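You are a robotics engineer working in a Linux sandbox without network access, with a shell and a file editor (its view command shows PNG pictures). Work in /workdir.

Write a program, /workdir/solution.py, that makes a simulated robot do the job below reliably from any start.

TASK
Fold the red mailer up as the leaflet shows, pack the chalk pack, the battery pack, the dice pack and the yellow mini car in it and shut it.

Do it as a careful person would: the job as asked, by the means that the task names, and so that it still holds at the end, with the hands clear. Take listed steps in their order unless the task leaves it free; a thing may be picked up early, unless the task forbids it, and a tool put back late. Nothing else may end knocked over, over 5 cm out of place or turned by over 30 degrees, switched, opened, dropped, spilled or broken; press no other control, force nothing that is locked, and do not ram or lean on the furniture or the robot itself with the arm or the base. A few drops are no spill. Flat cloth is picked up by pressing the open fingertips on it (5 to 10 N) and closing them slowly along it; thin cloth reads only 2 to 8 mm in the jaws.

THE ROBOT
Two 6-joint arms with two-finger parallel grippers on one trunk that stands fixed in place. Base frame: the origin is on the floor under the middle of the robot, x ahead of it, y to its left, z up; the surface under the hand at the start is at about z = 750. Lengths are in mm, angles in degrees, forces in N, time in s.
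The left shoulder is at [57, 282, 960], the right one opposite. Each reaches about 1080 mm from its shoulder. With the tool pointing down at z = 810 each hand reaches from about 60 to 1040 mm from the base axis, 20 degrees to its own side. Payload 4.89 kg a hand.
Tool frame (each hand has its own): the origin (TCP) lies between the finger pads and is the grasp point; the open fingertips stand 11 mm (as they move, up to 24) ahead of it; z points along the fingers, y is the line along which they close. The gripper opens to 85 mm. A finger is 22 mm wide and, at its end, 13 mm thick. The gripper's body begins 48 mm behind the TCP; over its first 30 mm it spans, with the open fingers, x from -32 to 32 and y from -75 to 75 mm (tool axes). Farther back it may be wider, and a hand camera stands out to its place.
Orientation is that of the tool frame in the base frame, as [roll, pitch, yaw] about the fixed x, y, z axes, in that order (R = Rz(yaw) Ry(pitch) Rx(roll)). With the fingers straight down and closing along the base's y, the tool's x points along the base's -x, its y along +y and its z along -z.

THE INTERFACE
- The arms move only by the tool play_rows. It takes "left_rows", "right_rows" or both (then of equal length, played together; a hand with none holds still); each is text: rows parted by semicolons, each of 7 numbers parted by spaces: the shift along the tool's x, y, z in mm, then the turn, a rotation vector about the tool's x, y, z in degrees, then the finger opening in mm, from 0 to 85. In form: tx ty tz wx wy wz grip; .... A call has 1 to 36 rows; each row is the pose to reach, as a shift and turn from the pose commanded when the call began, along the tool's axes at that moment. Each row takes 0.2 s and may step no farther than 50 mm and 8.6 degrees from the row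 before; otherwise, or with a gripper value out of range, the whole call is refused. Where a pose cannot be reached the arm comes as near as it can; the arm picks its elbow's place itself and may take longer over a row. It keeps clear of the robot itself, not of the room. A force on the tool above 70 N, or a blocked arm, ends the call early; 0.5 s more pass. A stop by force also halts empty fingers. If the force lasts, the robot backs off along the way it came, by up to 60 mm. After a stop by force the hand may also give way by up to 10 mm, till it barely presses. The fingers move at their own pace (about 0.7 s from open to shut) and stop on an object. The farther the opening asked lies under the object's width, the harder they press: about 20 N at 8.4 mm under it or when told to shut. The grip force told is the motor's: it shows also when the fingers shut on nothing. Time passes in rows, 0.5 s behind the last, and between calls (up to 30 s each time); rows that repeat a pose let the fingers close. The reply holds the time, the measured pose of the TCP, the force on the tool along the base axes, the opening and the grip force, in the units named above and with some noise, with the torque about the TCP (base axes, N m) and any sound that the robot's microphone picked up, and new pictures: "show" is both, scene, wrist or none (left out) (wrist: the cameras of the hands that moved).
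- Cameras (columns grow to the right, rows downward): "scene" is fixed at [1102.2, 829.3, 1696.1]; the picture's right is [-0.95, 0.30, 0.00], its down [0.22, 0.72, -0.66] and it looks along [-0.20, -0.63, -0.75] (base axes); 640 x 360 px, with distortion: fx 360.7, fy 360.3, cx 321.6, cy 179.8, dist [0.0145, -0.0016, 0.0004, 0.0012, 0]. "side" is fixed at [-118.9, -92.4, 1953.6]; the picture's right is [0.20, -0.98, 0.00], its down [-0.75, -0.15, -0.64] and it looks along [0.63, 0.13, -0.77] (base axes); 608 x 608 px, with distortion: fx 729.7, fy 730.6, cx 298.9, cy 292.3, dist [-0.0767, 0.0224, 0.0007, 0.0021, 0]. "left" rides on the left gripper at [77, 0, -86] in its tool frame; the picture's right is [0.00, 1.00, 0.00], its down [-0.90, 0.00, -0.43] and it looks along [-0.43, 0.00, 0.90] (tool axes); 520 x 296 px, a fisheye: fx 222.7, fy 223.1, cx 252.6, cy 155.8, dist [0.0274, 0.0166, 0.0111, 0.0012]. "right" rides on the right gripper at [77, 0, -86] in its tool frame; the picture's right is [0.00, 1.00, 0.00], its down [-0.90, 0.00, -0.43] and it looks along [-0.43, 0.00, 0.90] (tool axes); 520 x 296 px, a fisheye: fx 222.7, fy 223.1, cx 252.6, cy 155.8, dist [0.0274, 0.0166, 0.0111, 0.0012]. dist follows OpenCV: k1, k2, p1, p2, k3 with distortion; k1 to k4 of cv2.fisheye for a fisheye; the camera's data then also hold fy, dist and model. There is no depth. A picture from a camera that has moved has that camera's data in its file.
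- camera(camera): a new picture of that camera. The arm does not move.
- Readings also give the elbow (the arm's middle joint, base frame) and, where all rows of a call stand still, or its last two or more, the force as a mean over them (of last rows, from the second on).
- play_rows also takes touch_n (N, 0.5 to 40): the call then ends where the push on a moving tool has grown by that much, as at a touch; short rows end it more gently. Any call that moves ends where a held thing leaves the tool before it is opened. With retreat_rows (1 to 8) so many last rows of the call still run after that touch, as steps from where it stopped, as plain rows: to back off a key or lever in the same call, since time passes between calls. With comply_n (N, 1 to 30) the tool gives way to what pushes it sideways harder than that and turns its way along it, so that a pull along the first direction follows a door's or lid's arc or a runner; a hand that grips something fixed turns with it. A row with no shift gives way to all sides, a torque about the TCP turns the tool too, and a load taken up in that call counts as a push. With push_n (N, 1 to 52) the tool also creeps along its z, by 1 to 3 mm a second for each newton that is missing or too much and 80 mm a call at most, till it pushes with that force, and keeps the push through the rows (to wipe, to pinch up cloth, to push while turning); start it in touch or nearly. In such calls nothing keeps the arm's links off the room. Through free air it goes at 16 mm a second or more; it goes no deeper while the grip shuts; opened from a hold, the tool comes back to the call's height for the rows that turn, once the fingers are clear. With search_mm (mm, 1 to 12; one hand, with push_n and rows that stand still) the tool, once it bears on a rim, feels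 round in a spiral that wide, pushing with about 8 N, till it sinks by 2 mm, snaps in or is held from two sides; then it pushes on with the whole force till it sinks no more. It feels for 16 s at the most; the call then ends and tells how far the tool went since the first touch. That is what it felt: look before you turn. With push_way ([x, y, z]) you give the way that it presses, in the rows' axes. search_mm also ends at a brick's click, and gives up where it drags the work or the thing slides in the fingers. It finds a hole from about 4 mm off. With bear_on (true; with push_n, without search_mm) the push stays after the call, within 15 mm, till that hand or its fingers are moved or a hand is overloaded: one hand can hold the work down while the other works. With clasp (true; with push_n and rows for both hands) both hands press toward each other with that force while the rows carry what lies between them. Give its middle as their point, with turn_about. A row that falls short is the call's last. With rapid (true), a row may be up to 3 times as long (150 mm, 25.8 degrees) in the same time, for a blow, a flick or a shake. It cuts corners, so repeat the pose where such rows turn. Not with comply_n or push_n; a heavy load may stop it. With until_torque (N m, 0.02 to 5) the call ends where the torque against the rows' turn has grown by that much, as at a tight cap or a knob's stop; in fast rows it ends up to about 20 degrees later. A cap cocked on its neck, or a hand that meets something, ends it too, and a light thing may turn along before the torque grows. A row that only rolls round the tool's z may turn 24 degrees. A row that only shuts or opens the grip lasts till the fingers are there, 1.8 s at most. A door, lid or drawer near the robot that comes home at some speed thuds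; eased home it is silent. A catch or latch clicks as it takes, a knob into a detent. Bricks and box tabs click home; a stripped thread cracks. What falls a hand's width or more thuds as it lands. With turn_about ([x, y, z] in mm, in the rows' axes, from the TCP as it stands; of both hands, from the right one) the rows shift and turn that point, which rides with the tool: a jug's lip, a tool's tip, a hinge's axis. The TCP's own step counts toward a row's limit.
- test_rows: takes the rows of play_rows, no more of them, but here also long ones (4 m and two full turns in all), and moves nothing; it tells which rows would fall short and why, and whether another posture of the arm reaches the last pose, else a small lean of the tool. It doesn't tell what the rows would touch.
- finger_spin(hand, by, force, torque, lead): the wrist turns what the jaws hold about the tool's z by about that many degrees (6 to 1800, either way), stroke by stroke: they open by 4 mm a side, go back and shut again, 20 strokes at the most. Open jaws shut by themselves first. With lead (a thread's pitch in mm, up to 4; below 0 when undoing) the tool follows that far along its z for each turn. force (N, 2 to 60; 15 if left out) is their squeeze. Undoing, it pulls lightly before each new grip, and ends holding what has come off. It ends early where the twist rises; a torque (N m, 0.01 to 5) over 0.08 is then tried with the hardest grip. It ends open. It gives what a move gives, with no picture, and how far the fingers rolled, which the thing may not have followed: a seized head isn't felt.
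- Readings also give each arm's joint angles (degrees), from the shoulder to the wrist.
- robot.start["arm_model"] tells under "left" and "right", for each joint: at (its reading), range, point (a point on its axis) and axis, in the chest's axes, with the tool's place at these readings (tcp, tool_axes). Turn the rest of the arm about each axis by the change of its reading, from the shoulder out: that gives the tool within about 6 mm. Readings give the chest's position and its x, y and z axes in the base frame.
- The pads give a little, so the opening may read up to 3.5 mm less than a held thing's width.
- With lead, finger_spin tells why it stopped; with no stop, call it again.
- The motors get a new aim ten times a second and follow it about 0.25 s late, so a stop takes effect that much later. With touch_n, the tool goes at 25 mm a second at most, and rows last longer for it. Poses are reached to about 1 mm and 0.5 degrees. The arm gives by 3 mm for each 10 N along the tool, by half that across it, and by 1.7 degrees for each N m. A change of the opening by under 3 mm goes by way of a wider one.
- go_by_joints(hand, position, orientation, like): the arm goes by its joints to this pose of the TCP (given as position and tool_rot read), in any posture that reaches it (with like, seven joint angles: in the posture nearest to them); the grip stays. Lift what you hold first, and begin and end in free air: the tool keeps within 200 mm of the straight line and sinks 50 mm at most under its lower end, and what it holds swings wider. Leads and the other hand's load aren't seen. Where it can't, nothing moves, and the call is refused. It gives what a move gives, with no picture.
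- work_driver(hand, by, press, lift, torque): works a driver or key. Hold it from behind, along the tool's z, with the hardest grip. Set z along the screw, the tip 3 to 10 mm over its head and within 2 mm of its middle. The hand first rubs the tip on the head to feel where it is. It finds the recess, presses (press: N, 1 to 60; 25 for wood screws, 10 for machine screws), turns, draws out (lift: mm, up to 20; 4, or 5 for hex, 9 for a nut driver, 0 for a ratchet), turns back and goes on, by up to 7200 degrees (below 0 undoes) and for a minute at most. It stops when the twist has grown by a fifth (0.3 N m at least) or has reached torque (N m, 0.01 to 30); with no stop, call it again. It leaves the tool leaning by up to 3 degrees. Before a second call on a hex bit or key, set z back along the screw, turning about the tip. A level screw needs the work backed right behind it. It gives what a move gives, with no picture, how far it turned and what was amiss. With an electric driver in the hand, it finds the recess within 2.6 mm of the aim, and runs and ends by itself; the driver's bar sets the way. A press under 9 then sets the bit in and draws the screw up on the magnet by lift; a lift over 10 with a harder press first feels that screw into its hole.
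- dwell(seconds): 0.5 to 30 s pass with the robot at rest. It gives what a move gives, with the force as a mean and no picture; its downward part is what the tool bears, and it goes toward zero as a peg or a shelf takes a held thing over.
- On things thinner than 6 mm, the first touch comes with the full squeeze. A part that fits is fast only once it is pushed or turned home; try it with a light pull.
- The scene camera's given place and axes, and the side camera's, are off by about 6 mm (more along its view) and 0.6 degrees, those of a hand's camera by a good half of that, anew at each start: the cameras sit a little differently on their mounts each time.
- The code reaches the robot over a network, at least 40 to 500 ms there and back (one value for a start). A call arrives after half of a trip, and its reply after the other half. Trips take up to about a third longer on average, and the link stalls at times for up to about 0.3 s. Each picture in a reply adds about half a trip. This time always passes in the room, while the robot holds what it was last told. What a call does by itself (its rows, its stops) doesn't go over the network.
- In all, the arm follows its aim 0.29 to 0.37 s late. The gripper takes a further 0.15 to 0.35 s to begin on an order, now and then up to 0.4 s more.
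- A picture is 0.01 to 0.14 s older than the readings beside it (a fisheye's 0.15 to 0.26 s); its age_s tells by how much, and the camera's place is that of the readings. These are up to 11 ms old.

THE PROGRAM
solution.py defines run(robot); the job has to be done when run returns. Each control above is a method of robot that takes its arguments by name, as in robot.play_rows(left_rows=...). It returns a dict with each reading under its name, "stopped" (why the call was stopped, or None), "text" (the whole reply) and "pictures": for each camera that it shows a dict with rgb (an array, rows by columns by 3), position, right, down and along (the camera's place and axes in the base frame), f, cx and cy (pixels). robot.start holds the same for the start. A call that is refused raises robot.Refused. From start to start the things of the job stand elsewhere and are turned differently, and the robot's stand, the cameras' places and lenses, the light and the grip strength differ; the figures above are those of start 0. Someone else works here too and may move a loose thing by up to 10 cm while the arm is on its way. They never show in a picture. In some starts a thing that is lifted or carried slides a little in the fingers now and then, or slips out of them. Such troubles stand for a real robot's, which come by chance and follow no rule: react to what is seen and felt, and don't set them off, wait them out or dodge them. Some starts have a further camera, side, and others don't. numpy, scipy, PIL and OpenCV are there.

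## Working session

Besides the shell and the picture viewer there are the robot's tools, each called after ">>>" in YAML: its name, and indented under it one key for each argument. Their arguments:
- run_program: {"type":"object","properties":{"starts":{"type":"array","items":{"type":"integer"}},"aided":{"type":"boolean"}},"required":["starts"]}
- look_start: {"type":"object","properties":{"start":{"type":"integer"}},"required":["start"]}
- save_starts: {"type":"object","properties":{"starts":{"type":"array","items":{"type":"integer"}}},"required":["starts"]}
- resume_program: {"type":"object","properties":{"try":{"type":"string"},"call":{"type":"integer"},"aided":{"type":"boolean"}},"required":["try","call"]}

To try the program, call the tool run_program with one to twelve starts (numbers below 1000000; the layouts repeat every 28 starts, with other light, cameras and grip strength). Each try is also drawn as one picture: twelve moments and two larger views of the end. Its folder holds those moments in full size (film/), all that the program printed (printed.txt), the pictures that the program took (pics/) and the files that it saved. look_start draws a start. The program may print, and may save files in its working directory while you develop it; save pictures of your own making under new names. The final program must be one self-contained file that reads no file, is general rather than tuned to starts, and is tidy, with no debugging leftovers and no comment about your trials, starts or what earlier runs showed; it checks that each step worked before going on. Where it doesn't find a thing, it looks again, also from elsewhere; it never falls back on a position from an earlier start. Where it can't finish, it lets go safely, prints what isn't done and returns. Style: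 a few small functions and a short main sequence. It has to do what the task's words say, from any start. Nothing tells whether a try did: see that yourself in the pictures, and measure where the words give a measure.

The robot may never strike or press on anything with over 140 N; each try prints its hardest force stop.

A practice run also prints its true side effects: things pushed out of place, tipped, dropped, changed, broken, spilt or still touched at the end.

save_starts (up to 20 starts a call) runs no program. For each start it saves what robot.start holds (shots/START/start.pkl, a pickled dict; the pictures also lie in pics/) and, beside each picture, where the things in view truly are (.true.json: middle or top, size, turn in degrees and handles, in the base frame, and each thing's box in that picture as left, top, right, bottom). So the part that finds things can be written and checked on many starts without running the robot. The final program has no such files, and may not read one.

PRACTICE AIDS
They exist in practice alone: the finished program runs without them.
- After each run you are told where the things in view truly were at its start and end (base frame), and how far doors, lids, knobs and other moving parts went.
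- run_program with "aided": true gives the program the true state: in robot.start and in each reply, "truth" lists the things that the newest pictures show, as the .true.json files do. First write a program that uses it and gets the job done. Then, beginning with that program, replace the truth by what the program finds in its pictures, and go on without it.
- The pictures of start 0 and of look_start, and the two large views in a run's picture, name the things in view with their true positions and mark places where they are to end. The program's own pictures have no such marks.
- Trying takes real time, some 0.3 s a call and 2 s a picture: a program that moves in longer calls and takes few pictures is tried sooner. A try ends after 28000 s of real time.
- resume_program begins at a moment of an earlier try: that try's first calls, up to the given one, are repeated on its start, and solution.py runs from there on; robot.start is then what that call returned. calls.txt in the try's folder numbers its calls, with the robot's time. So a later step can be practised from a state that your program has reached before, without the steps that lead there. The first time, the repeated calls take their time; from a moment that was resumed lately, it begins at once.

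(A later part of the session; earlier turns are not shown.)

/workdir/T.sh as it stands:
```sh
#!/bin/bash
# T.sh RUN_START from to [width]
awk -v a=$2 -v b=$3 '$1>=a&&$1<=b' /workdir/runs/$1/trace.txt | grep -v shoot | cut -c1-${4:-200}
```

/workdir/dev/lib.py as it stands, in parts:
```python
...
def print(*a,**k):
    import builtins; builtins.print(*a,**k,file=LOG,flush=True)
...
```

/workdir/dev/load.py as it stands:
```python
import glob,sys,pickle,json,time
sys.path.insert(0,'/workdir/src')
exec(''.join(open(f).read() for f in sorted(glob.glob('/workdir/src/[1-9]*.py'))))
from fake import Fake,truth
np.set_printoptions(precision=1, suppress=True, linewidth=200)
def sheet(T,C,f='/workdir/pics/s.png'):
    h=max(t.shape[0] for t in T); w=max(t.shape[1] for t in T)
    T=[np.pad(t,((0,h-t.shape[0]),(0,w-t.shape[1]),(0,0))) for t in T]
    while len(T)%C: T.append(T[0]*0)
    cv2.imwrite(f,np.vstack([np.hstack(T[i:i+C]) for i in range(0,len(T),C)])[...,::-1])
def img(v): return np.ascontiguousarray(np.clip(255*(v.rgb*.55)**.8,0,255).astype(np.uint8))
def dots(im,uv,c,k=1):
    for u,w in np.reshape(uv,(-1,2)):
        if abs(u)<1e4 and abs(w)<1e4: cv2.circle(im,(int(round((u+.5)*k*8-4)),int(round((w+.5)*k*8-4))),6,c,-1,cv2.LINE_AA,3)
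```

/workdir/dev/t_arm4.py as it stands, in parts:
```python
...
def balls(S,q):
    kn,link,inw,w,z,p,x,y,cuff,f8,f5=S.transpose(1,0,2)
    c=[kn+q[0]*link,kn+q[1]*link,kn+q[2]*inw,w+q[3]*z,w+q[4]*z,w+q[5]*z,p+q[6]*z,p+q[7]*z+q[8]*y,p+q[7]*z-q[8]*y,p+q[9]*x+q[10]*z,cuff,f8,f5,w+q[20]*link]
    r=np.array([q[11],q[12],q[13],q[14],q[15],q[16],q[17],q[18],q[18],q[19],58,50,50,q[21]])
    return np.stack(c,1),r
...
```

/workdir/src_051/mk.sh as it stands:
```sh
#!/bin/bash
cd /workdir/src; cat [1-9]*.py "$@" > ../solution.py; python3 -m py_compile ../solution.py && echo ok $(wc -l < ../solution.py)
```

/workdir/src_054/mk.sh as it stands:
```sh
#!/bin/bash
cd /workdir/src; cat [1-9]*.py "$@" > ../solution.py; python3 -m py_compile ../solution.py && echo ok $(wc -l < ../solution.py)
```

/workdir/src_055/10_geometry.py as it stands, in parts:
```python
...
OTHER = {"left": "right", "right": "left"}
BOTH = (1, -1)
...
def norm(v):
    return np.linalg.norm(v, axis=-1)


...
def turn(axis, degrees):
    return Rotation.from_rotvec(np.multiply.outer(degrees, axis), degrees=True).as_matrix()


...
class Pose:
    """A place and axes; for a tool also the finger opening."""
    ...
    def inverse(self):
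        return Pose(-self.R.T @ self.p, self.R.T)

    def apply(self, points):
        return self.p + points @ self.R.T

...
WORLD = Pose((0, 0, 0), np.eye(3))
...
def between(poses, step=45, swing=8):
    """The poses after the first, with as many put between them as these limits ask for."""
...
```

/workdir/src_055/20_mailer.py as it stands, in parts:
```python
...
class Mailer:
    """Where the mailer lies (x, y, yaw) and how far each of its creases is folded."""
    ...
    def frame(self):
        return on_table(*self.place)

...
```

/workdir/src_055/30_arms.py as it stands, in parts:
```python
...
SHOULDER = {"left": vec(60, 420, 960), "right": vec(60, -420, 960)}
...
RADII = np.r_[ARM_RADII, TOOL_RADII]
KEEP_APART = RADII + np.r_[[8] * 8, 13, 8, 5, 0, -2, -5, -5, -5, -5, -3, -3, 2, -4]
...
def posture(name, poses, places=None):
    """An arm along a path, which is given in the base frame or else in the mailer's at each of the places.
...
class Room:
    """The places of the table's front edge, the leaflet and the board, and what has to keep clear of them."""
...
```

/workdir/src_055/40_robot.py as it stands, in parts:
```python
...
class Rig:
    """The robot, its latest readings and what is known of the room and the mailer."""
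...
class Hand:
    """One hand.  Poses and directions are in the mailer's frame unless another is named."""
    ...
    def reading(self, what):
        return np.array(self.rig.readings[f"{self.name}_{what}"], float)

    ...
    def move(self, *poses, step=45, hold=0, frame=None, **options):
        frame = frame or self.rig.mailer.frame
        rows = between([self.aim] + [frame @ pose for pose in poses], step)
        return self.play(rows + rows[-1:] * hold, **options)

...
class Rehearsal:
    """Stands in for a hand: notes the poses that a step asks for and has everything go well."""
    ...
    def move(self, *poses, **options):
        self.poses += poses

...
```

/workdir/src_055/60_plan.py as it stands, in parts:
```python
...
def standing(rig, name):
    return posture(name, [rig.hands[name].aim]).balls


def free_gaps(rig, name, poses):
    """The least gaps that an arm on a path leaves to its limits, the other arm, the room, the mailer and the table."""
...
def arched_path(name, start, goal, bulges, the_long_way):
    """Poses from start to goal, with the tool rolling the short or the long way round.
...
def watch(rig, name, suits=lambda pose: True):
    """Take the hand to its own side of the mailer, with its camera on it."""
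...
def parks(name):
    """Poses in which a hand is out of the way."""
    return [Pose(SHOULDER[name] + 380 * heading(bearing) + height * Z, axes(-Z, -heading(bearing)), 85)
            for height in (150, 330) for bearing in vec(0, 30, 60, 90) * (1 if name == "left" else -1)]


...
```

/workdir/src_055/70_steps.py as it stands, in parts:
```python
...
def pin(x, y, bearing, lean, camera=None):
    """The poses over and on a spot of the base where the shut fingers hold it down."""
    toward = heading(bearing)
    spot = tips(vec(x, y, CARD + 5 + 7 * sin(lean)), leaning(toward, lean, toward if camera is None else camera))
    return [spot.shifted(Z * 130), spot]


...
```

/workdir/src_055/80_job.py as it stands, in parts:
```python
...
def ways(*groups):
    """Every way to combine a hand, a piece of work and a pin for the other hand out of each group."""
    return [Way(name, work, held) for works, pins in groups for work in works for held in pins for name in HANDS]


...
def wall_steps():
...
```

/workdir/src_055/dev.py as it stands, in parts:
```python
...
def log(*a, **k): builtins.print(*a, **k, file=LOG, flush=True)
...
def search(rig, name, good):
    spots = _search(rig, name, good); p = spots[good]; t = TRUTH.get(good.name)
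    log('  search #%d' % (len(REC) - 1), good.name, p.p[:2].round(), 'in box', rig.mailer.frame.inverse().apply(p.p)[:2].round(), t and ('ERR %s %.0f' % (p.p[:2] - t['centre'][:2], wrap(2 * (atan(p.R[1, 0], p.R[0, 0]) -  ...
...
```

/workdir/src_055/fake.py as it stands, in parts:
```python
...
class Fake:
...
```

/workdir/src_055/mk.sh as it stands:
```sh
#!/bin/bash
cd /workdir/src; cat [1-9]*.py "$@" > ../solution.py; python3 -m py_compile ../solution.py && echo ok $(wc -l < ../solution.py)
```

View /workdir/runs/055_start11/film.png

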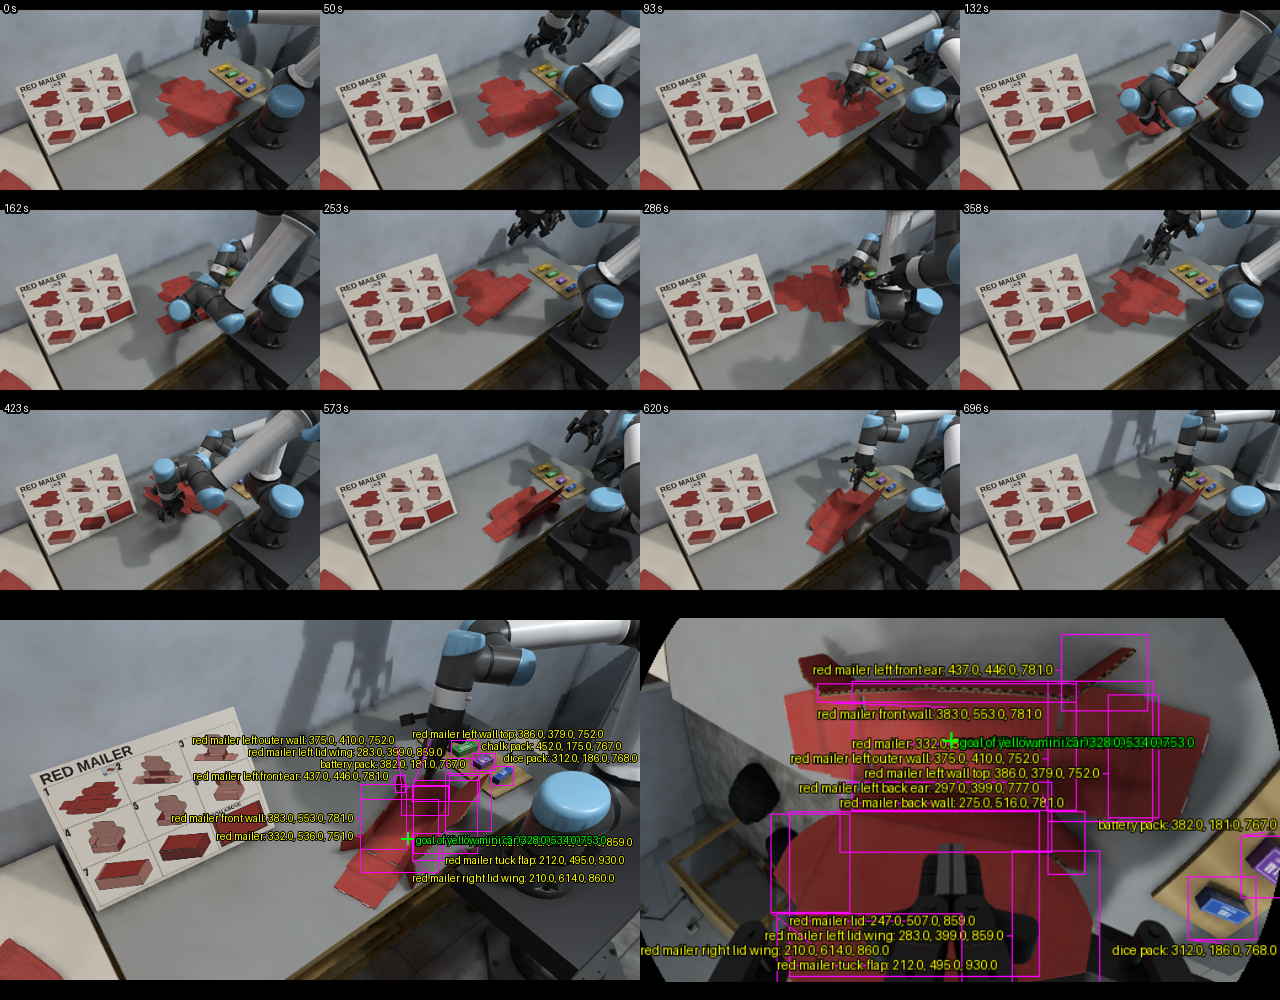

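```bash
cd /workdir; ./T.sh 055_start12 185 195 400; ./T.sh 055_start30 398 405 400; ls runs/055_start11; tail -4 runs/055_start11/calls.txt | cut -c1-600; cat dev/t_arm4.py | head -40
```

```text
185 518 fold_front:1429 L [ 48.5 -27.5 14.9] F[ 2.9 -7.5 12.4] g0.0 R [-51.6 19.9 3.3] F[-2.5 4.3 39.8] g0.0 
186 522 fold_front:1430 *L [ 46.3 -121.4 90.5] F[ 0.7 -0.7 -0.1] g0.0 R [-51.5 19.9 3.3] F[-2. 4.1 40.1] g0.0 
187 523 attempt:1712 L [ 46.7 -121.7 90. ] F[-0. -0.9 -0.1] g0.0 *R [-54.6 22.5 10.6] F[0.4 0.3 0. ] g0.0 
188 524 attempt:1713 L [ 46.8 -121.5 89.9] F[ 0.7 -0.5 0. ] g0.0 *R [-49.6 18.1 142.7] F[ 0.9 0.2 -0.5] g0.0 
189 535 go_to_first:1064 *L [-271.4 -40.9 437.7] F[ 0.2 0.5 -0.1] g39.0 R [-49.7 18.2 142.9] F[0. 1. 0.7] g0.0 left hand out of reach, approached as far as the arm can: row 19 (row 19: the arm would meet the other arm; short by 6.0 mm and 1.0 degrees)
190 536 back_out:540 L [-271.4 -41.1 437.6] F[ 0.2 0.3 -0.5] g39.0 *R [-49.6 18.1 142.9] F[-0.1 0. -0.3] g0.0 right hand out of reach, approached as far as the arm can: row 1 (row 1: the arm would meet the other arm; short by 15.0 mm and 0.0 degrees)
398 896 attempt:1712 L [ 75.5 -124.4 90.7] F[ 0.4 -0.3 -0.7] g0.1 *R [-74.4 21.8 10.4] F[-0.4 -0.7 -0.9] g0.0 
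399 897 attempt:1713 L [ 75.6 -124.4 90.6] F[-0.6 -0.2 0.1] g0.1 *R [-72.6 21.3 138. ] F[-0.2 -0.1 -0.4] g0.0 
400 898 attempt:1713 L [ 75.6 -124.3 90.7] F[ 0.4 -0.3 0.3] g0.1 *R [-68.5 19.5 142.7] F[ 0.6 0.5 -0.8] g0.0 
401 908 go_to_first:1064 *L [-321.1 135.3 494.2] F[ 0.3 0.4 -0.9] g65.6 R [-68.6 19.5 142.7] F[ 0.4 -0.4 0.1] g0.0 left hand out of reach, approached as far as the arm can: row 27 (row 27: the arm would meet the robot's body; short by 17.0 mm and 2.0 degrees)
402 910 back_out:540 L [-321.3 135.3 494.2] F[0.6 0.5 0.1] g65.6 *R [-91.2 17.9 208.2] F[ 0.4 0.1 -0.1] g0.0 
calls.txt
film
film.png
log.txt
looks.pkl
pics
printed.txt
solution.py
trace.txt
237 683.2 s play_rows
238 685.0 s play_rows
239 694.1 s play_rows
240 695.5 s play_rows
from load import *
from scipy.optimize import least_squares
D=pickle.load(open('arm_b.pkl','rb'))
def parts(h,p):
    P=Pose(*p); B=posture(h,[P]).balls[0,0].astype(float)
    link=unit(B[9]-B[8]); kn=B[8]+20*link; inward=unit(kn-B[7]); z=P.R[:,2]; w=B[10]+20*z
    return np.array([kn,link,inward,w,z,P.p,P.R[:,0],P.R[:,1],B[7],B[6],B[5]])
A=np.array([parts(h,a) for h,a,b,c,g in D]); hit=np.array([c is not None for h,a,b,c,g in D])
B=np.array([(parts(OTHER[h],b)+parts(OTHER[h],c or b))/2 for h,a,b,c,g in D])
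def balls(S,q):
    kn,link,inw,w,z,p,x,y,cuff,f8,f5=S.transpose(1,0,2)
    c=[kn+q[0]*link,kn+q[1]*link,kn+q[2]*inw,w+q[3]*z,w+q[4]*z,w+q[5]*z,p+q[6]*z,p+q[7]*z+q[8]*y,p+q[7]*z-q[8]*y,p+q[9]*x+q[10]*z,cuff,f8,f5,w+q[20]*link]
    r=np.array([q[11],q[12],q[13],q[14],q[15],q[16],q[17],q[18],q[18],q[19],58,50,50,q[21]])
    return np.stack(c,1),r
def gap(q):
    a,r=balls(A,q); b,_=balls(B,q); return (norm(a[:,:,None]-b[:,None])-r[:,None]-r).min((1,2))
q0=np.array([-20,30,-40,-20,30,80,-120,-72,38,77,-90,46,46,46,48,44,42,42,34,24,-30,44.])
def res(q): g=gap(q); return np.r_[np.where(hit,g,np.minimum(g,0)),(q-q0)*.05]
r=least_squares(res,q0,loss='soft_l1',f_scale=3); g=gap(r.x); print(r.x,g[hit].std(),np.sort(g[hit])[-10:],np.sort(g[hit])[:10],np.sort(g[~hit])[:10])
print('capsules')
def segs(S,q):
    kn,link,inw,w,z,p,x,y,cuff,f8,f5=S.transpose(1,0,2)
    E=[(f5,cuff),(cuff,kn+q[0]*inw),(kn+q[1]*link,w+q[2]*link),(w+q[3]*z,w+q[4]*z),(w+q[4]*z,p+q[5]*z)]
    t=np.linspace(0,1,9)[:,None]
    return np.concatenate([a[:,None]+t*(b-a)[:,None] for a,b in E],1),np.repeat(q[6:11],9)
def gap(q):
    a,r=segs(A,q); b,_=segs(B,q); return (norm(a[:,:,None]-b[:,None])-r[:,None]-r).min((1,2))
for q0 in (np.array([0,0,0,0,100,-80,50,50,50,50,40.]),np.array([0,-30,0,-20,100,-30,50,50,50,50,40.])):
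  r=least_squares(res,q0,loss='soft_l1',f_scale=3); g=gap(r.x); print(r.x,g[hit].std(),np.sort(g[hit])[-10:],np.sort(g[hit])[:10],np.sort(g[~hit])[:10])
```

```bash
cd /workdir; grep -ln "test_rows" dev/*.py runs/*/solution.py /tmp/*.py 2>/dev/null | head; ls runs | tail -30 | tr '\n' ' '; ls runs/053*; head -c 1500 runs/053*/printed.txt | head -30; tail -45 $(ls -d runs/053* | head -1)/solution.py
```

```text
runs/047_start2/solution.py
runs/053_start1/solution.py
runs/053_start19/solution.py
/tmp/exp.py
050_start1 050_start2 050_start5 050_start8 051_start28 051_start29 051_start31 051_start35 051_start36 051_start51 052_start32 052_start41 052_start53 052_start56 052_start59 052_start79 053_start1 053_start19 054_start10 054_start15 054_start41 054_start6 054_start79 054_start9 055_start11 055_start12 055_start18 055_start21 055_start27 055_start30 runs/053_start1:
arms.pkl
calls.txt
film
film.png
log.txt
looks.pkl
pics
printed.txt
solution.py
trace.txt

runs/053_start19:
arms.pkl
calls.txt
film
film.png
log.txt
looks.pkl
pics
printed.txt
solution.py
trace.txt
==> runs/053_start1/printed.txt <==

==> runs/053_start19/printed.txt <==
    log('MOVE c%d t%.0f' % (NCALL[0], rig.readings['time_s']))
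    try: _move(rig, steps, *a)
    except Trouble as e: log('  TROUBLE', e); raise
    log('  to', rig.mailer.place)
_run = run
def run(robot):
    try: _run(robot)
    except Exception: log(traceback.format_exc()); print('CRASH')
    import resource; log('END cpu %.0f mem %.0f' % (resource.getrusage(0).ru_utime, resource.getrusage(0).ru_maxrss / 1e3))

def run(robot):
    rig = Rig(robot); overview(rig); rng = np.random.default_rng(int(abs(rig.mailer.place[0]) * 10)); data = []
    def random_pose(name, middle, spread):
        for _ in range(5000):
            b = rng.uniform(0, 360); R = leaning(heading(b), rng.uniform(0, 50), heading(rng.uniform(0, 360)))
            pose = tips(middle + rng.uniform(-1, 1, 3) * spread, R, rng.choice([0, 40, 85]))
            if posture(name, [pose]).slack.min() > 25: yield pose
    try:
        for k in range(8):
            holder, worker = HANDS[k % 2], HANDS[1 - k % 2]
            b = 60 if worker == 'left' else -60
            go_to_first(rig, holder, [Pose(SHOULDER[holder] + 380 * heading(-b) + 150 * Z, axes(-Z, -heading(-b)), 85)])
            go_to_first(rig, worker, [Pose(SHOULDER[worker] + 450 * heading(0.) + 150 * Z, axes(-Z, -heading(0.)), 85)])
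            if not go_to_first(rig, holder, random_pose(holder, vec(620, 50, 900), vec(120, 120, 20))): continue
            H, W = rig.hands[holder], rig.hands[worker]; still = standing(rig, holder); n = 0
            for goal in random_pose(worker, H.aim.p + Z * 40, vec(170, 170, 100)):
                g = gap_between(posture(worker, [goal]).balls, still)[0]
                if not -25 < g < -10: continue
                for _ in range(20):
                    away = unit(rng.normal(size=3)); line = [goal.shifted(away * d) for d in range(125, -1, -5)]
                    if gap_between(posture(worker, line[:1]).balls, still)[0] > 85 and posture(worker, line).slack.min() > 15: break
                else: continue
                for up in (100, 250):
                    path = arched_path(W.aim, line[0], up * Z, 0)[1:-1]
                    if gap_between(posture(worker, between([W.aim] + path + line[:1], 30, 20)).balls, still)[0] > 80 and posture(worker, between([W.aim] + path + line[:1], 30, 20)).slack.min() > 5: break
                else: continue
                rows = (path + line)
                if len(rows) > 36: continue
                try: r = robot.test_rows(**{worker + '_rows': '; '.join(map(W.row_text, rows))})
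                except robot.Refused as e: log('refused', e); continue
                data.append(dict(holder=holder, held=(H.aim.p, H.aim.R, H.aim.grip), now=(W.aim.p, W.aim.R, W.aim.grip), rows=[(q.p, q.R, q.grip) for q in rows], text=r['text'], joints=H.reading('joint angles')))
                n += 1
                if n >= 45: break
            log(k, n); pickle.dump(data, open('arms.pkl', 'wb'))
    except Exception: log(traceback.format_exc())
```

```bash
cd /workdir; python - <<'E'
import pickle,re,collections
D=pickle.load(open('runs/053_start1/arms.pkl','rb'))+pickle.load(open('runs/053_start19/arms.pkl','rb'))
c=collections.Counter(re.sub(r'[\d.]+','N',d['text'])[:330] for d in D)
for t,n in c.most_common(12): print(n,repr(t))
print(D[0]['text'])
E
grep -n "test_rows" -B6 -A6 runs/047_start2/solution.py | head -50; head -c 2500 runs/047_start2/log.txt
```

```text
281 'every row is in reach'
11 'right hand would fall short: row N, N, N (row N: the arm would meet the other arm; short by N mm and N degrees; no clear posture reaches the last pose from here; it does with the tool turned by [N, N, -N] degrees about the base axes)'
11 'right hand would fall short: row N, N (row N: the arm would meet the other arm; short by N mm and N degrees; no clear posture reaches the last pose from here; it does with the tool turned by [N, N, -N] degrees about the base axes)'
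9 'right hand would fall short: row N, N, N, N (row N: the arm would meet the other arm; short by N mm and N degrees; no clear posture reaches the last pose from here; it does with the tool turned by [N, N, N] degrees about the base axes)'
9 'left hand would fall short: row N, N, N, N (row N: the arm would meet the other arm; short by N mm and N degrees; no clear posture reaches the last pose from here; it does with the tool turned by [-N, N, N] degrees about the base axes)'
8 'right hand would fall short: row N, N, N, N, N (row N: the arm would meet the other arm; short by N mm and N degrees; no clear posture reaches the last pose from here; it does with the tool turned by [N, N, N] degrees about the base axes)'
8 'right hand would fall short: row N, N, N, N (row N: the arm would meet the other arm; short by N mm and N degrees; no clear posture reaches the last pose from here; it does with the tool turned by [N, N, -N] degrees about the base axes)'
8 'left hand would fall short: row N, N (row N: the arm would meet the other arm; short by N mm and N degrees; no clear posture reaches the last pose from here; it does with the tool turned by [-N, -N, N] degrees about the base axes)'
8 'right hand would fall short: row N, N, N (row N: the arm would meet the other arm; short by N mm and N degrees; no clear posture reaches the last pose from here; it does with the tool turned by [N, N, N] degrees about the base axes)'
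8 'left hand would fall short: row N, N, N, N, N (row N: the arm would meet the other arm; short by N mm and N degrees; no clear posture reaches the last pose from here; it does with the tool turned by [-N, -N, -N] degrees about the base axes)'
7 'right hand would fall short: row N, N (row N: the arm would meet the other arm; short by N mm and N degrees; no clear posture reaches the last pose from here; it does with the tool turned by [N, N, N] degrees about the base axes)'
7 'right hand would fall short: row N, N, N (row N: the arm would meet the other arm; short by N mm and N degrees; no clear posture reaches the last pose from here; it does with the tool turned by [N, -N, N] degrees about the base axes)'
every row is in reach
1788-    rig = Rig(robot)
1789-    hand = rig.hands['left']
1790-    for place in ((505,509,-87),(465,549,-87),(445,520,-87),(425,549,-87),(405,509,-87),(385,560,-87)):
1791-        for c in BOTH:
1792-            r = Rehearsal(); raise_front(r, Mailer(place), -40, c * X)
1793-            path = [on_table(*place) @ p for p in rehearse(doing(raise_front, x=-40, camera=c * X), Mailer(place))[0]]
1794:            rep = robot.test_rows(left_rows="; ".join(map(hand.row_text, path)))
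1795-            print(place, c, posture('left', path).slack.round()[0], rep['text'][:420].replace('\n', ' '))head: cannot open 'runs/047_start2/log.txt' for reading: No such file or directory
```

```bash
cd /workdir/dev; export OMP_NUM_THREADS=1; cat > t_hit.py <<'E'
from load import *
import load
for run,wi,stoprow in (('055_start11',0,22),('055_start12',0,19),('055_start30',6,27)):
    L=pickle.load(open(f'/workdir/runs/{run}/looks.pkl','rb'))[-1]
    rig=Rig(Fake(2)); rig.room=Room(*L['room']); rig.mailer=Mailer(L['place'],L['angles'])
    step=wall_steps()[2]; way=step.ways[wi]; r=Rehearsal(); way.work(r,rig.mailer)
    rig.hands[way.hand].aim=rig.mailer.frame@r.poses[-1]; rig.hands[OTHER[way.hand]].aim=rig.mailer.frame@way.pin[0]; rig.expected=step.result
    def arrive(self,*poses,frame=None):
        rows=between([self.aim]+list(poses)); print(run,len(rows))
        for i,p in enumerate(rows,1):
            if abs(i-stoprow)<4 or i in(1,len(rows)):
                b=posture(self.name,[p]).balls[0,0]; o=standing(rig,OTHER[self.name])[0,0]
                d=norm(b[:,None]-o)-KEEP_APART[:,None]-KEEP_APART
                print(i,rig.mailer.frame.inverse().apply(p.p+p.R[:,2]*20),free_gaps(rig,self.name,[p]),np.unravel_index(d.argmin(),d.shape),'base',(norm(b[4:,:2]-SHOULDER[self.name][:2])-RADII[4:]).min().round(), b[7].round(), b[3].round())
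    Hand.arrive=arrive
    watch(rig,'left')
E
python t_hit.py
```

```text
055_start11 44
1 [  45.  -124.9   95.2] [231.4 -17.2  42.2  54.8  96.1] (np.int64(1), np.int64(8)) base 237.0 [ 465.  726. 1105.] [ 212.  539. 1339.]
19 [-297.5 -118.6  378. ] [153.6  18.   88.  195.8 158. ] (np.int64(14), np.int64(7)) base 166.0 [ 549.  409. 1408.] [ 159.  419. 1373.]
20 [-324.   -94.8  383. ] [161.9   4.8  88.  204.3 158. ] (np.int64(14), np.int64(7)) base 150.0 [ 531.  373. 1413.] [ 143.  413. 1377.]
21 [-350.4  -71.1  388.1] [166.3   3.4  88.  213.  158. ] (np.int64(13), np.int64(7)) base 140.0 [ 515.  336. 1418.] [ 132.  408. 1379.]
22 [-368.9  -45.2  394.9] [173.2  -4.8  88.  220.6 158. ] (np.int64(13), np.int64(7)) base 124.0 [ 492.  306. 1423.] [ 116.  406. 1381.]
23 [-387.2  -19.2  401.9] [176.2   0.5  88.  228.4 158. ] (np.int64(13), np.int64(7)) base 115.0 [ 472.  274. 1429.] [ 105.  405. 1382.]
24 [-397.7    8.   411. ] [181.4  -2.1  88.  235.2 158. ] (np.int64(13), np.int64(6)) base 100.0 [ 446.  249. 1435.] [  91.  407. 1384.]
25 [-408.1   35.2  420.2] [182.8  -3.7  88.  242.1 158. ] (np.int64(13), np.int64(6)) base 91.0 [ 422.  223. 1442.] [  82.  409. 1384.]
44 [-180.9  285.3  329.2] [115.1  93.7  88.  255.  158. ] (np.int64(11), np.int64(2)) base -43.0 [ 105.  244. 1316.] [  -0.  621. 1329.]
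055_start12 38
1 [  45.  -124.9   95.2] [218.1  51.5  88.   55.   96.1] (np.int64(1), np.int64(9)) base 221.0 [ 513.  600. 1106.] [ 224.  488. 1346.]
16 [-215.1 -106.3  413.2] [139.9  38.8  88.  170.5 158. ] (np.int64(14), np.int64(7)) base 154.0 [ 529.  346. 1443.] [ 147.  408. 1376.]
17 [-240.3  -85.1  422.9] [140.9  14.2  88.  180.2 158. ] (np.int64(14), np.int64(7)) base 143.0 [ 510.  314. 1453.] [ 136.  403. 1378.]
18 [-258.7  -62.2  434.2] [143.7   1.2  88.  188.3 158. ] (np.int64(14), np.int64(7)) base 128.0 [ 486.  288. 1464.] [ 121.  402. 1380.]
19 [-276.9  -39.4  445.5] [143.2   0.   88.  196.9 158. ] (np.int64(14), np.int64(7)) base 118.0 [ 465.  260. 1475.] [ 111.  401. 1382.]
20 [-288.3  -15.5  458.7] [144.2  10.8  88.  204.5 158. ] (np.int64(14), np.int64(6)) base 105.0 [ 439.  240. 1486.] [  97.  403. 1383.]
21 [-299.6    8.3  472. ] [141.8   6.2  88.  212.5 158. ] (np.int64(14), np.int64(6)) base 96.0 [ 415.  218. 1498.] [  89.  404. 1384.]
22 [-304.4   32.5  487.2] [140.6  14.9  88.  219.4 158. ] (np.int64(14), np.int64(6)) base 83.0 [ 388.  202. 1511.] [  78.  408. 1384.]
38 [-145.3  220.8  392.2] [129.1  48.1  88.  240.  158. ] (np.int64(14), np.int64(8)) base -39.0 [ 141.  253. 1387.] [ -35.  599. 1333.]
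055_start30 39
1 [  75.  -124.9   95.2] [220.6  -7.4  88.   56.4  96.1] (np.int64(1), np.int64(10)) base 226.0 [ 522.  592. 1103.] [ 231.  486. 1343.]
24 [-331.1   86.9  460.2] [220.2  62.6  88.  229.7 158. ] (np.int64(20), np.int64(2)) base -31.0 [ 220.  185. 1472.] [   4.  498. 1374.]
25 [-329.3  108.1  472.9] [210.7  55.6  88.  234.4 158. ] (np.int64(20), np.int64(2)) base -39.0 [ 196.  181. 1481.] [   7.  507. 1373.]
26 [-322.1  128.8  486.8] [199.   59.9  88.  238.2 158. ] (np.int64(20), np.int64(2)) base -47.0 [ 174.  183. 1492.] [  10.  518. 1370.]
27 [-314.9  149.5  500.6] [189.2  69.7  88.  241.9 158. ] (np.int64(20), np.int64(2)) base -45.0 [ 151.  184. 1503.] [  15.  526. 1369.]
28 [-303.   168.9  515.2] [177.8  88.4  88.  244.8 158. ] (np.int64(20), np.int64(2)) base -37.0 [ 131.  189. 1515.] [  21.  535. 1367.]
29 [-291.1  188.3  529.8] [168.1 109.9  88.  247.6 158. ] (np.int64(20), np.int64(2)) base -32.0 [ 111.  193. 1527.] [  29.  541. 1366.]
30 [-275.2  205.6  544.6] [156.5 136.   88.  249.2 158. ] (np.int64(20), np.int64(2)) base -26.0 [  94.  201. 1540.] [  36.  547. 1365.]
39 [-221.1  251.4  329.2] [125.5  95.4  88.  252.1 158. ] (np.int64(14), np.int64(8)) base -31.0 [  48.  225. 1319.] [  65.  616. 1337.]
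```

```bash
cd /workdir/src; cat > /tmp/exp.py <<'E'

def run(robot):
    rig = Rig(robot); H = rig.hands['left']
    def test(rows):
        try: return robot.test_rows(left_rows='; '.join(map(H.row_text, rows)))['text'][:230].replace('\n', ' ')
        except robot.Refused as e: return 'REFUSED %s' % e
    a = H.aim
    log(H.reading('joint angles'))
    for s in BOTH:
        for top in (150, 170, 200, 260, 330):
            rows = [Pose(a.p, a.R @ turn(Z, s * t), 85) for t in np.linspace(0, top, 8)[1:]]
            log(s * top, posture('left', [a] + rows).slack.min().round(), test(rows))
    # pre-roll so that a flip beyond 180 is within the model's limits
    H.move(Pose(a.p, a.R @ turn(Z, 140), 85), frame=WORLD); b = H.aim
    for top in (170, 200, 260, 300):
        rows = [Pose(b.p, b.R @ turn(Z, -t), 85) for t in np.linspace(0, top, 8)[1:]]
        log('from 140', -top, posture('left', [b] + rows).slack.min().round(), test(rows))
    H.move(a, frame=WORLD)
    R = rig.hands['right']; R.move(*arched_path('right', R.aim, parks('right')[3], 0, False), frame=WORLD)
    for z in (900, 1000, 1100, 1200, 1300, 1400):
        for y in (0, 100, 180):
            rows = [Pose((x, y, z), a.R, 0) for x in range(480, -100, -20)]
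            t = test(rows); m = re.search(r'row (\d+): ([^;]*)', t)
            log(z, y, (480 - 20 * (int(m.group(1)) - 1), m.group(2)) if m else t)
E
./mk.sh dev.py /tmp/exp.py
```

```text
ok 2045
```

>>> run_program:
  starts: [2]
  aided: true

```text
start 2: the program ran to its end; ended at 26 s after 36 calls; force stops 0; side effects: none; picture: runs/056_start2/film.png
truly, at the start (base frame, mm): red mailer middle [325.0, 569.0, 751.0], turned -87.0 degrees; chalk pack middle [409.0, 147.0, 767.0], turned -56.0 degrees; red mailer inside top [329.0, 569.0, 753.0], turned -87.0 degrees; battery pack middle [465.0, 189.0, 767.0], turned -50.0 degrees; dice pack middle [521.0, 232.0, 768.0], turned -43.0 degrees; yellow mini car middle [354.0, 104.0, 769.0], turned -59.0 degrees; red mailer back wall middle [411.0, 574.0, 751.0], turned to -0.0 degrees (shut 90.0, open 0.0); red mailer right back ear middle [417.0, 449.0, 751.0], turned to 0.0 degrees (shut 90.0, open 0.0); red mailer right outer wall middle [333.0, 436.0, 751.0], turned to -0.0 degrees (shut 90.0, open 0.0); red mailer lid middle [495.0, 579.0, 751.0], turned to -0.0 degrees (shut 90.0, open 0.0); red mailer right lid wing middle [503.0, 465.0, 751.0], turned to 0.0 degrees (shut 90.0, open 0.0); red mailer right wall top middle [335.0, 403.0, 751.0], turned to 0.0 degrees (shut 90.0, open 0.0); goods board middle [437.0, 168.0, 754.0], turned -53.0 degrees; red mailer right inner wall middle [337.0, 371.0, 751.0], turned to 0.0 degrees (shut 90.0, open 0.0); red mailer front wall middle [239.0, 564.0, 751.0], turned to 0.0 degrees (shut 90.0, open 0.0); red mailer right front ear middle [248.0, 439.0, 751.0], turned to -0.0 degrees (shut 90.0, open 0.0)
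truly, at the end (base frame, mm): red mailer middle [325.0, 569.0, 751.0], turned -87.0 degrees; chalk pack middle [409.0, 147.0, 767.0], turned -56.0 degrees; red mailer inside top [329.0, 569.0, 753.0], turned -87.0 degrees; battery pack middle [465.0, 189.0, 767.0], turned -50.0 degrees; dice pack middle [521.0, 232.0, 768.0], turned -43.0 degrees; yellow mini car middle [354.0, 104.0, 769.0], turned -59.0 degrees; red mailer back wall middle [411.0, 574.0, 751.0], turned to -0.0 degrees (shut 90.0, open 0.0); red mailer right back ear middle [417.0, 449.0, 751.0], turned to 0.0 degrees (shut 90.0, open 0.0); red mailer right outer wall middle [333.0, 436.0, 751.0], turned to -0.0 degrees (shut 90.0, open 0.0); red mailer right lid wing middle [503.0, 465.0, 751.0], turned to 0.0 degrees (shut 90.0, open 0.0); red mailer lid middle [495.0, 579.0, 751.0], turned to -0.0 degrees (shut 90.0, open 0.0); red mailer right wall top middle [335.0, 403.0, 751.0], turned to 0.0 degrees (shut 90.0, open 0.0); red mailer right inner wall middle [337.0, 371.0, 751.0], turned to 0.0 degrees (shut 90.0, open 0.0); red mailer front wall middle [239.0, 564.0, 751.0], turned to 0.0 degrees (shut 90.0, open 0.0); red mailer right front ear middle [248.0, 439.0, 751.0], turned to -0.0 degrees (shut 90.0, open 0.0); red mailer left back ear middle [402.0, 698.0, 751.0], turned to 0.0 degrees (shut 90.0, open 0.0)
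truly, parts that move: red mailer back wall turns from 90 (shut) to 0 (open) degrees: -0 at the start, -0 to -0 on the way, -0 at the end; red mailer right back ear turns from 90 (shut) to 0 (open) degrees: 0 at the start, 0 to 0 on the way, 0 at the end; red mailer right outer wall turns from 90 (shut) to 0 (open) degrees: -0 at the start, -0 to -0 on the way, -0 at the end; red mailer lid turns from 90 (shut) to 0 (open) degrees: -0 at the start, -0 to -0 on the way, -0 at the end; red mailer right lid wing turns from 90 (shut) to 0 (open) degrees: 0 at the start, 0 to 0 on the way, 0 at the end; red mailer right wall top turns from 90 (shut) to 0 (open) degrees: 0 at the start, 0 to 0 on the way, 0 at the end; red mailer right inner wall turns from 90 (shut) to 0 (open) degrees: 0 at the start, 0 to 0 on the way, 0 at the end; red mailer front wall turns from 90 (shut) to 0 (open) degrees: 0 at the start, 0 to 0 on the way, 0 at the end
```

```bash
cd /workdir; cat runs/056_start2/log.txt
```

```text
[-37.9 -22.6   0.  117.1  94.5  90.  -37.9]
150 -100.0 left hand would fall short: row 7 (row 7: joint 6 at its end (1 is at the shoulder); short by 1.0 mm and 12.0 degrees; another posture of the arm reaches the last pose)
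170 -100.0 left hand would fall short: row 6, 7 (row 6: joint 6 at its end (1 is at the shoulder); short by 1.0 mm and 8.0 degrees; another posture of the arm reaches the last pose)
200 -100.0 left hand would fall short: row 5, 6, 7 (row 5: joint 6 at its end (1 is at the shoulder); short by 1.0 mm and 5.0 degrees; another posture of the arm reaches the last pose)
260 -100.0 left hand would fall short: row 4 (row 4: joint 6 at its end (1 is at the shoulder); short by 1.0 mm and 10.0 degrees; another posture of the arm reaches the last pose)
330 -100.0 left hand would fall short: row 3 (row 3: joint 6 at its end (1 is at the shoulder); short by 1.0 mm and 4.0 degrees; another posture of the arm reaches the last pose)
-150 161.0 every row is in reach
-170 161.0 every row is in reach
-200 48.0 left hand would fall short: row 7 (row 7: joint 6 at its end (1 is at the shoulder); short by 1.0 mm and 22.0 degrees; another posture of the arm reaches the last pose)
-260 -100.0 left hand would fall short: row 5, 6 (row 5: joint 6 at its end (1 is at the shoulder); short by 2.0 mm and 36.0 degrees; another posture of the arm reaches the last pose)
-330 -100.0 left hand would fall short: row 4, 5 (row 4: joint 6 at its end (1 is at the shoulder); short by 1.0 mm and 33.0 degrees; another posture of the arm reaches the last pose)
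from 140 -170 -16.0 every row is in reach
from 140 -200 -16.0 left hand would fall short: row 7 (row 7: joint 6 at its end (1 is at the shoulder); short by 1.0 mm and 160.0 degrees; another posture of the arm reaches the last pose)
from 140 -260 -16.0 left hand would fall short: row 5, 6, 7 (row 5: joint 6 at its end (1 is at the shoulder); short by 1.0 mm and 174.0 degrees; another posture of the arm reaches the last pose)
from 140 -300 -16.0 left hand would fall short: row 5, 6, 7 (row 5: joint 6 at its end (1 is at the shoulder); short by 2.0 mm and 145.0 degrees; another posture of the arm reaches the last pose)
900 0 (0, "the arm would meet the robot's body")
900 100 (-80, "the arm would meet the robot's body")
900 180 every row is in reach
1000 0 (0, "the arm would meet the robot's body")
1000 100 (-80, "the arm would meet the robot's body")
1000 180 every row is in reach
1100 0 (0, "the arm would meet the robot's body")
1100 100 (-80, "the arm would meet the robot's body")
1100 180 every row is in reach
1200 0 (40, "the arm would meet the robot's body")
1200 100 (-20, "the arm would meet the robot's body")
1200 180 every row is in reach
1300 0 (60, "the arm would meet the robot's body")
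1300 100 (0, "the arm would meet the robot's body")
1300 180 (-80, "the arm would meet the robot's body")
1400 0 (480, 'joint 3 at its end (1 is at the shoulder)')
1400 100 (40, "the arm would meet the robot's body")
1400 180 (-60, "the arm would meet the robot's body")
```

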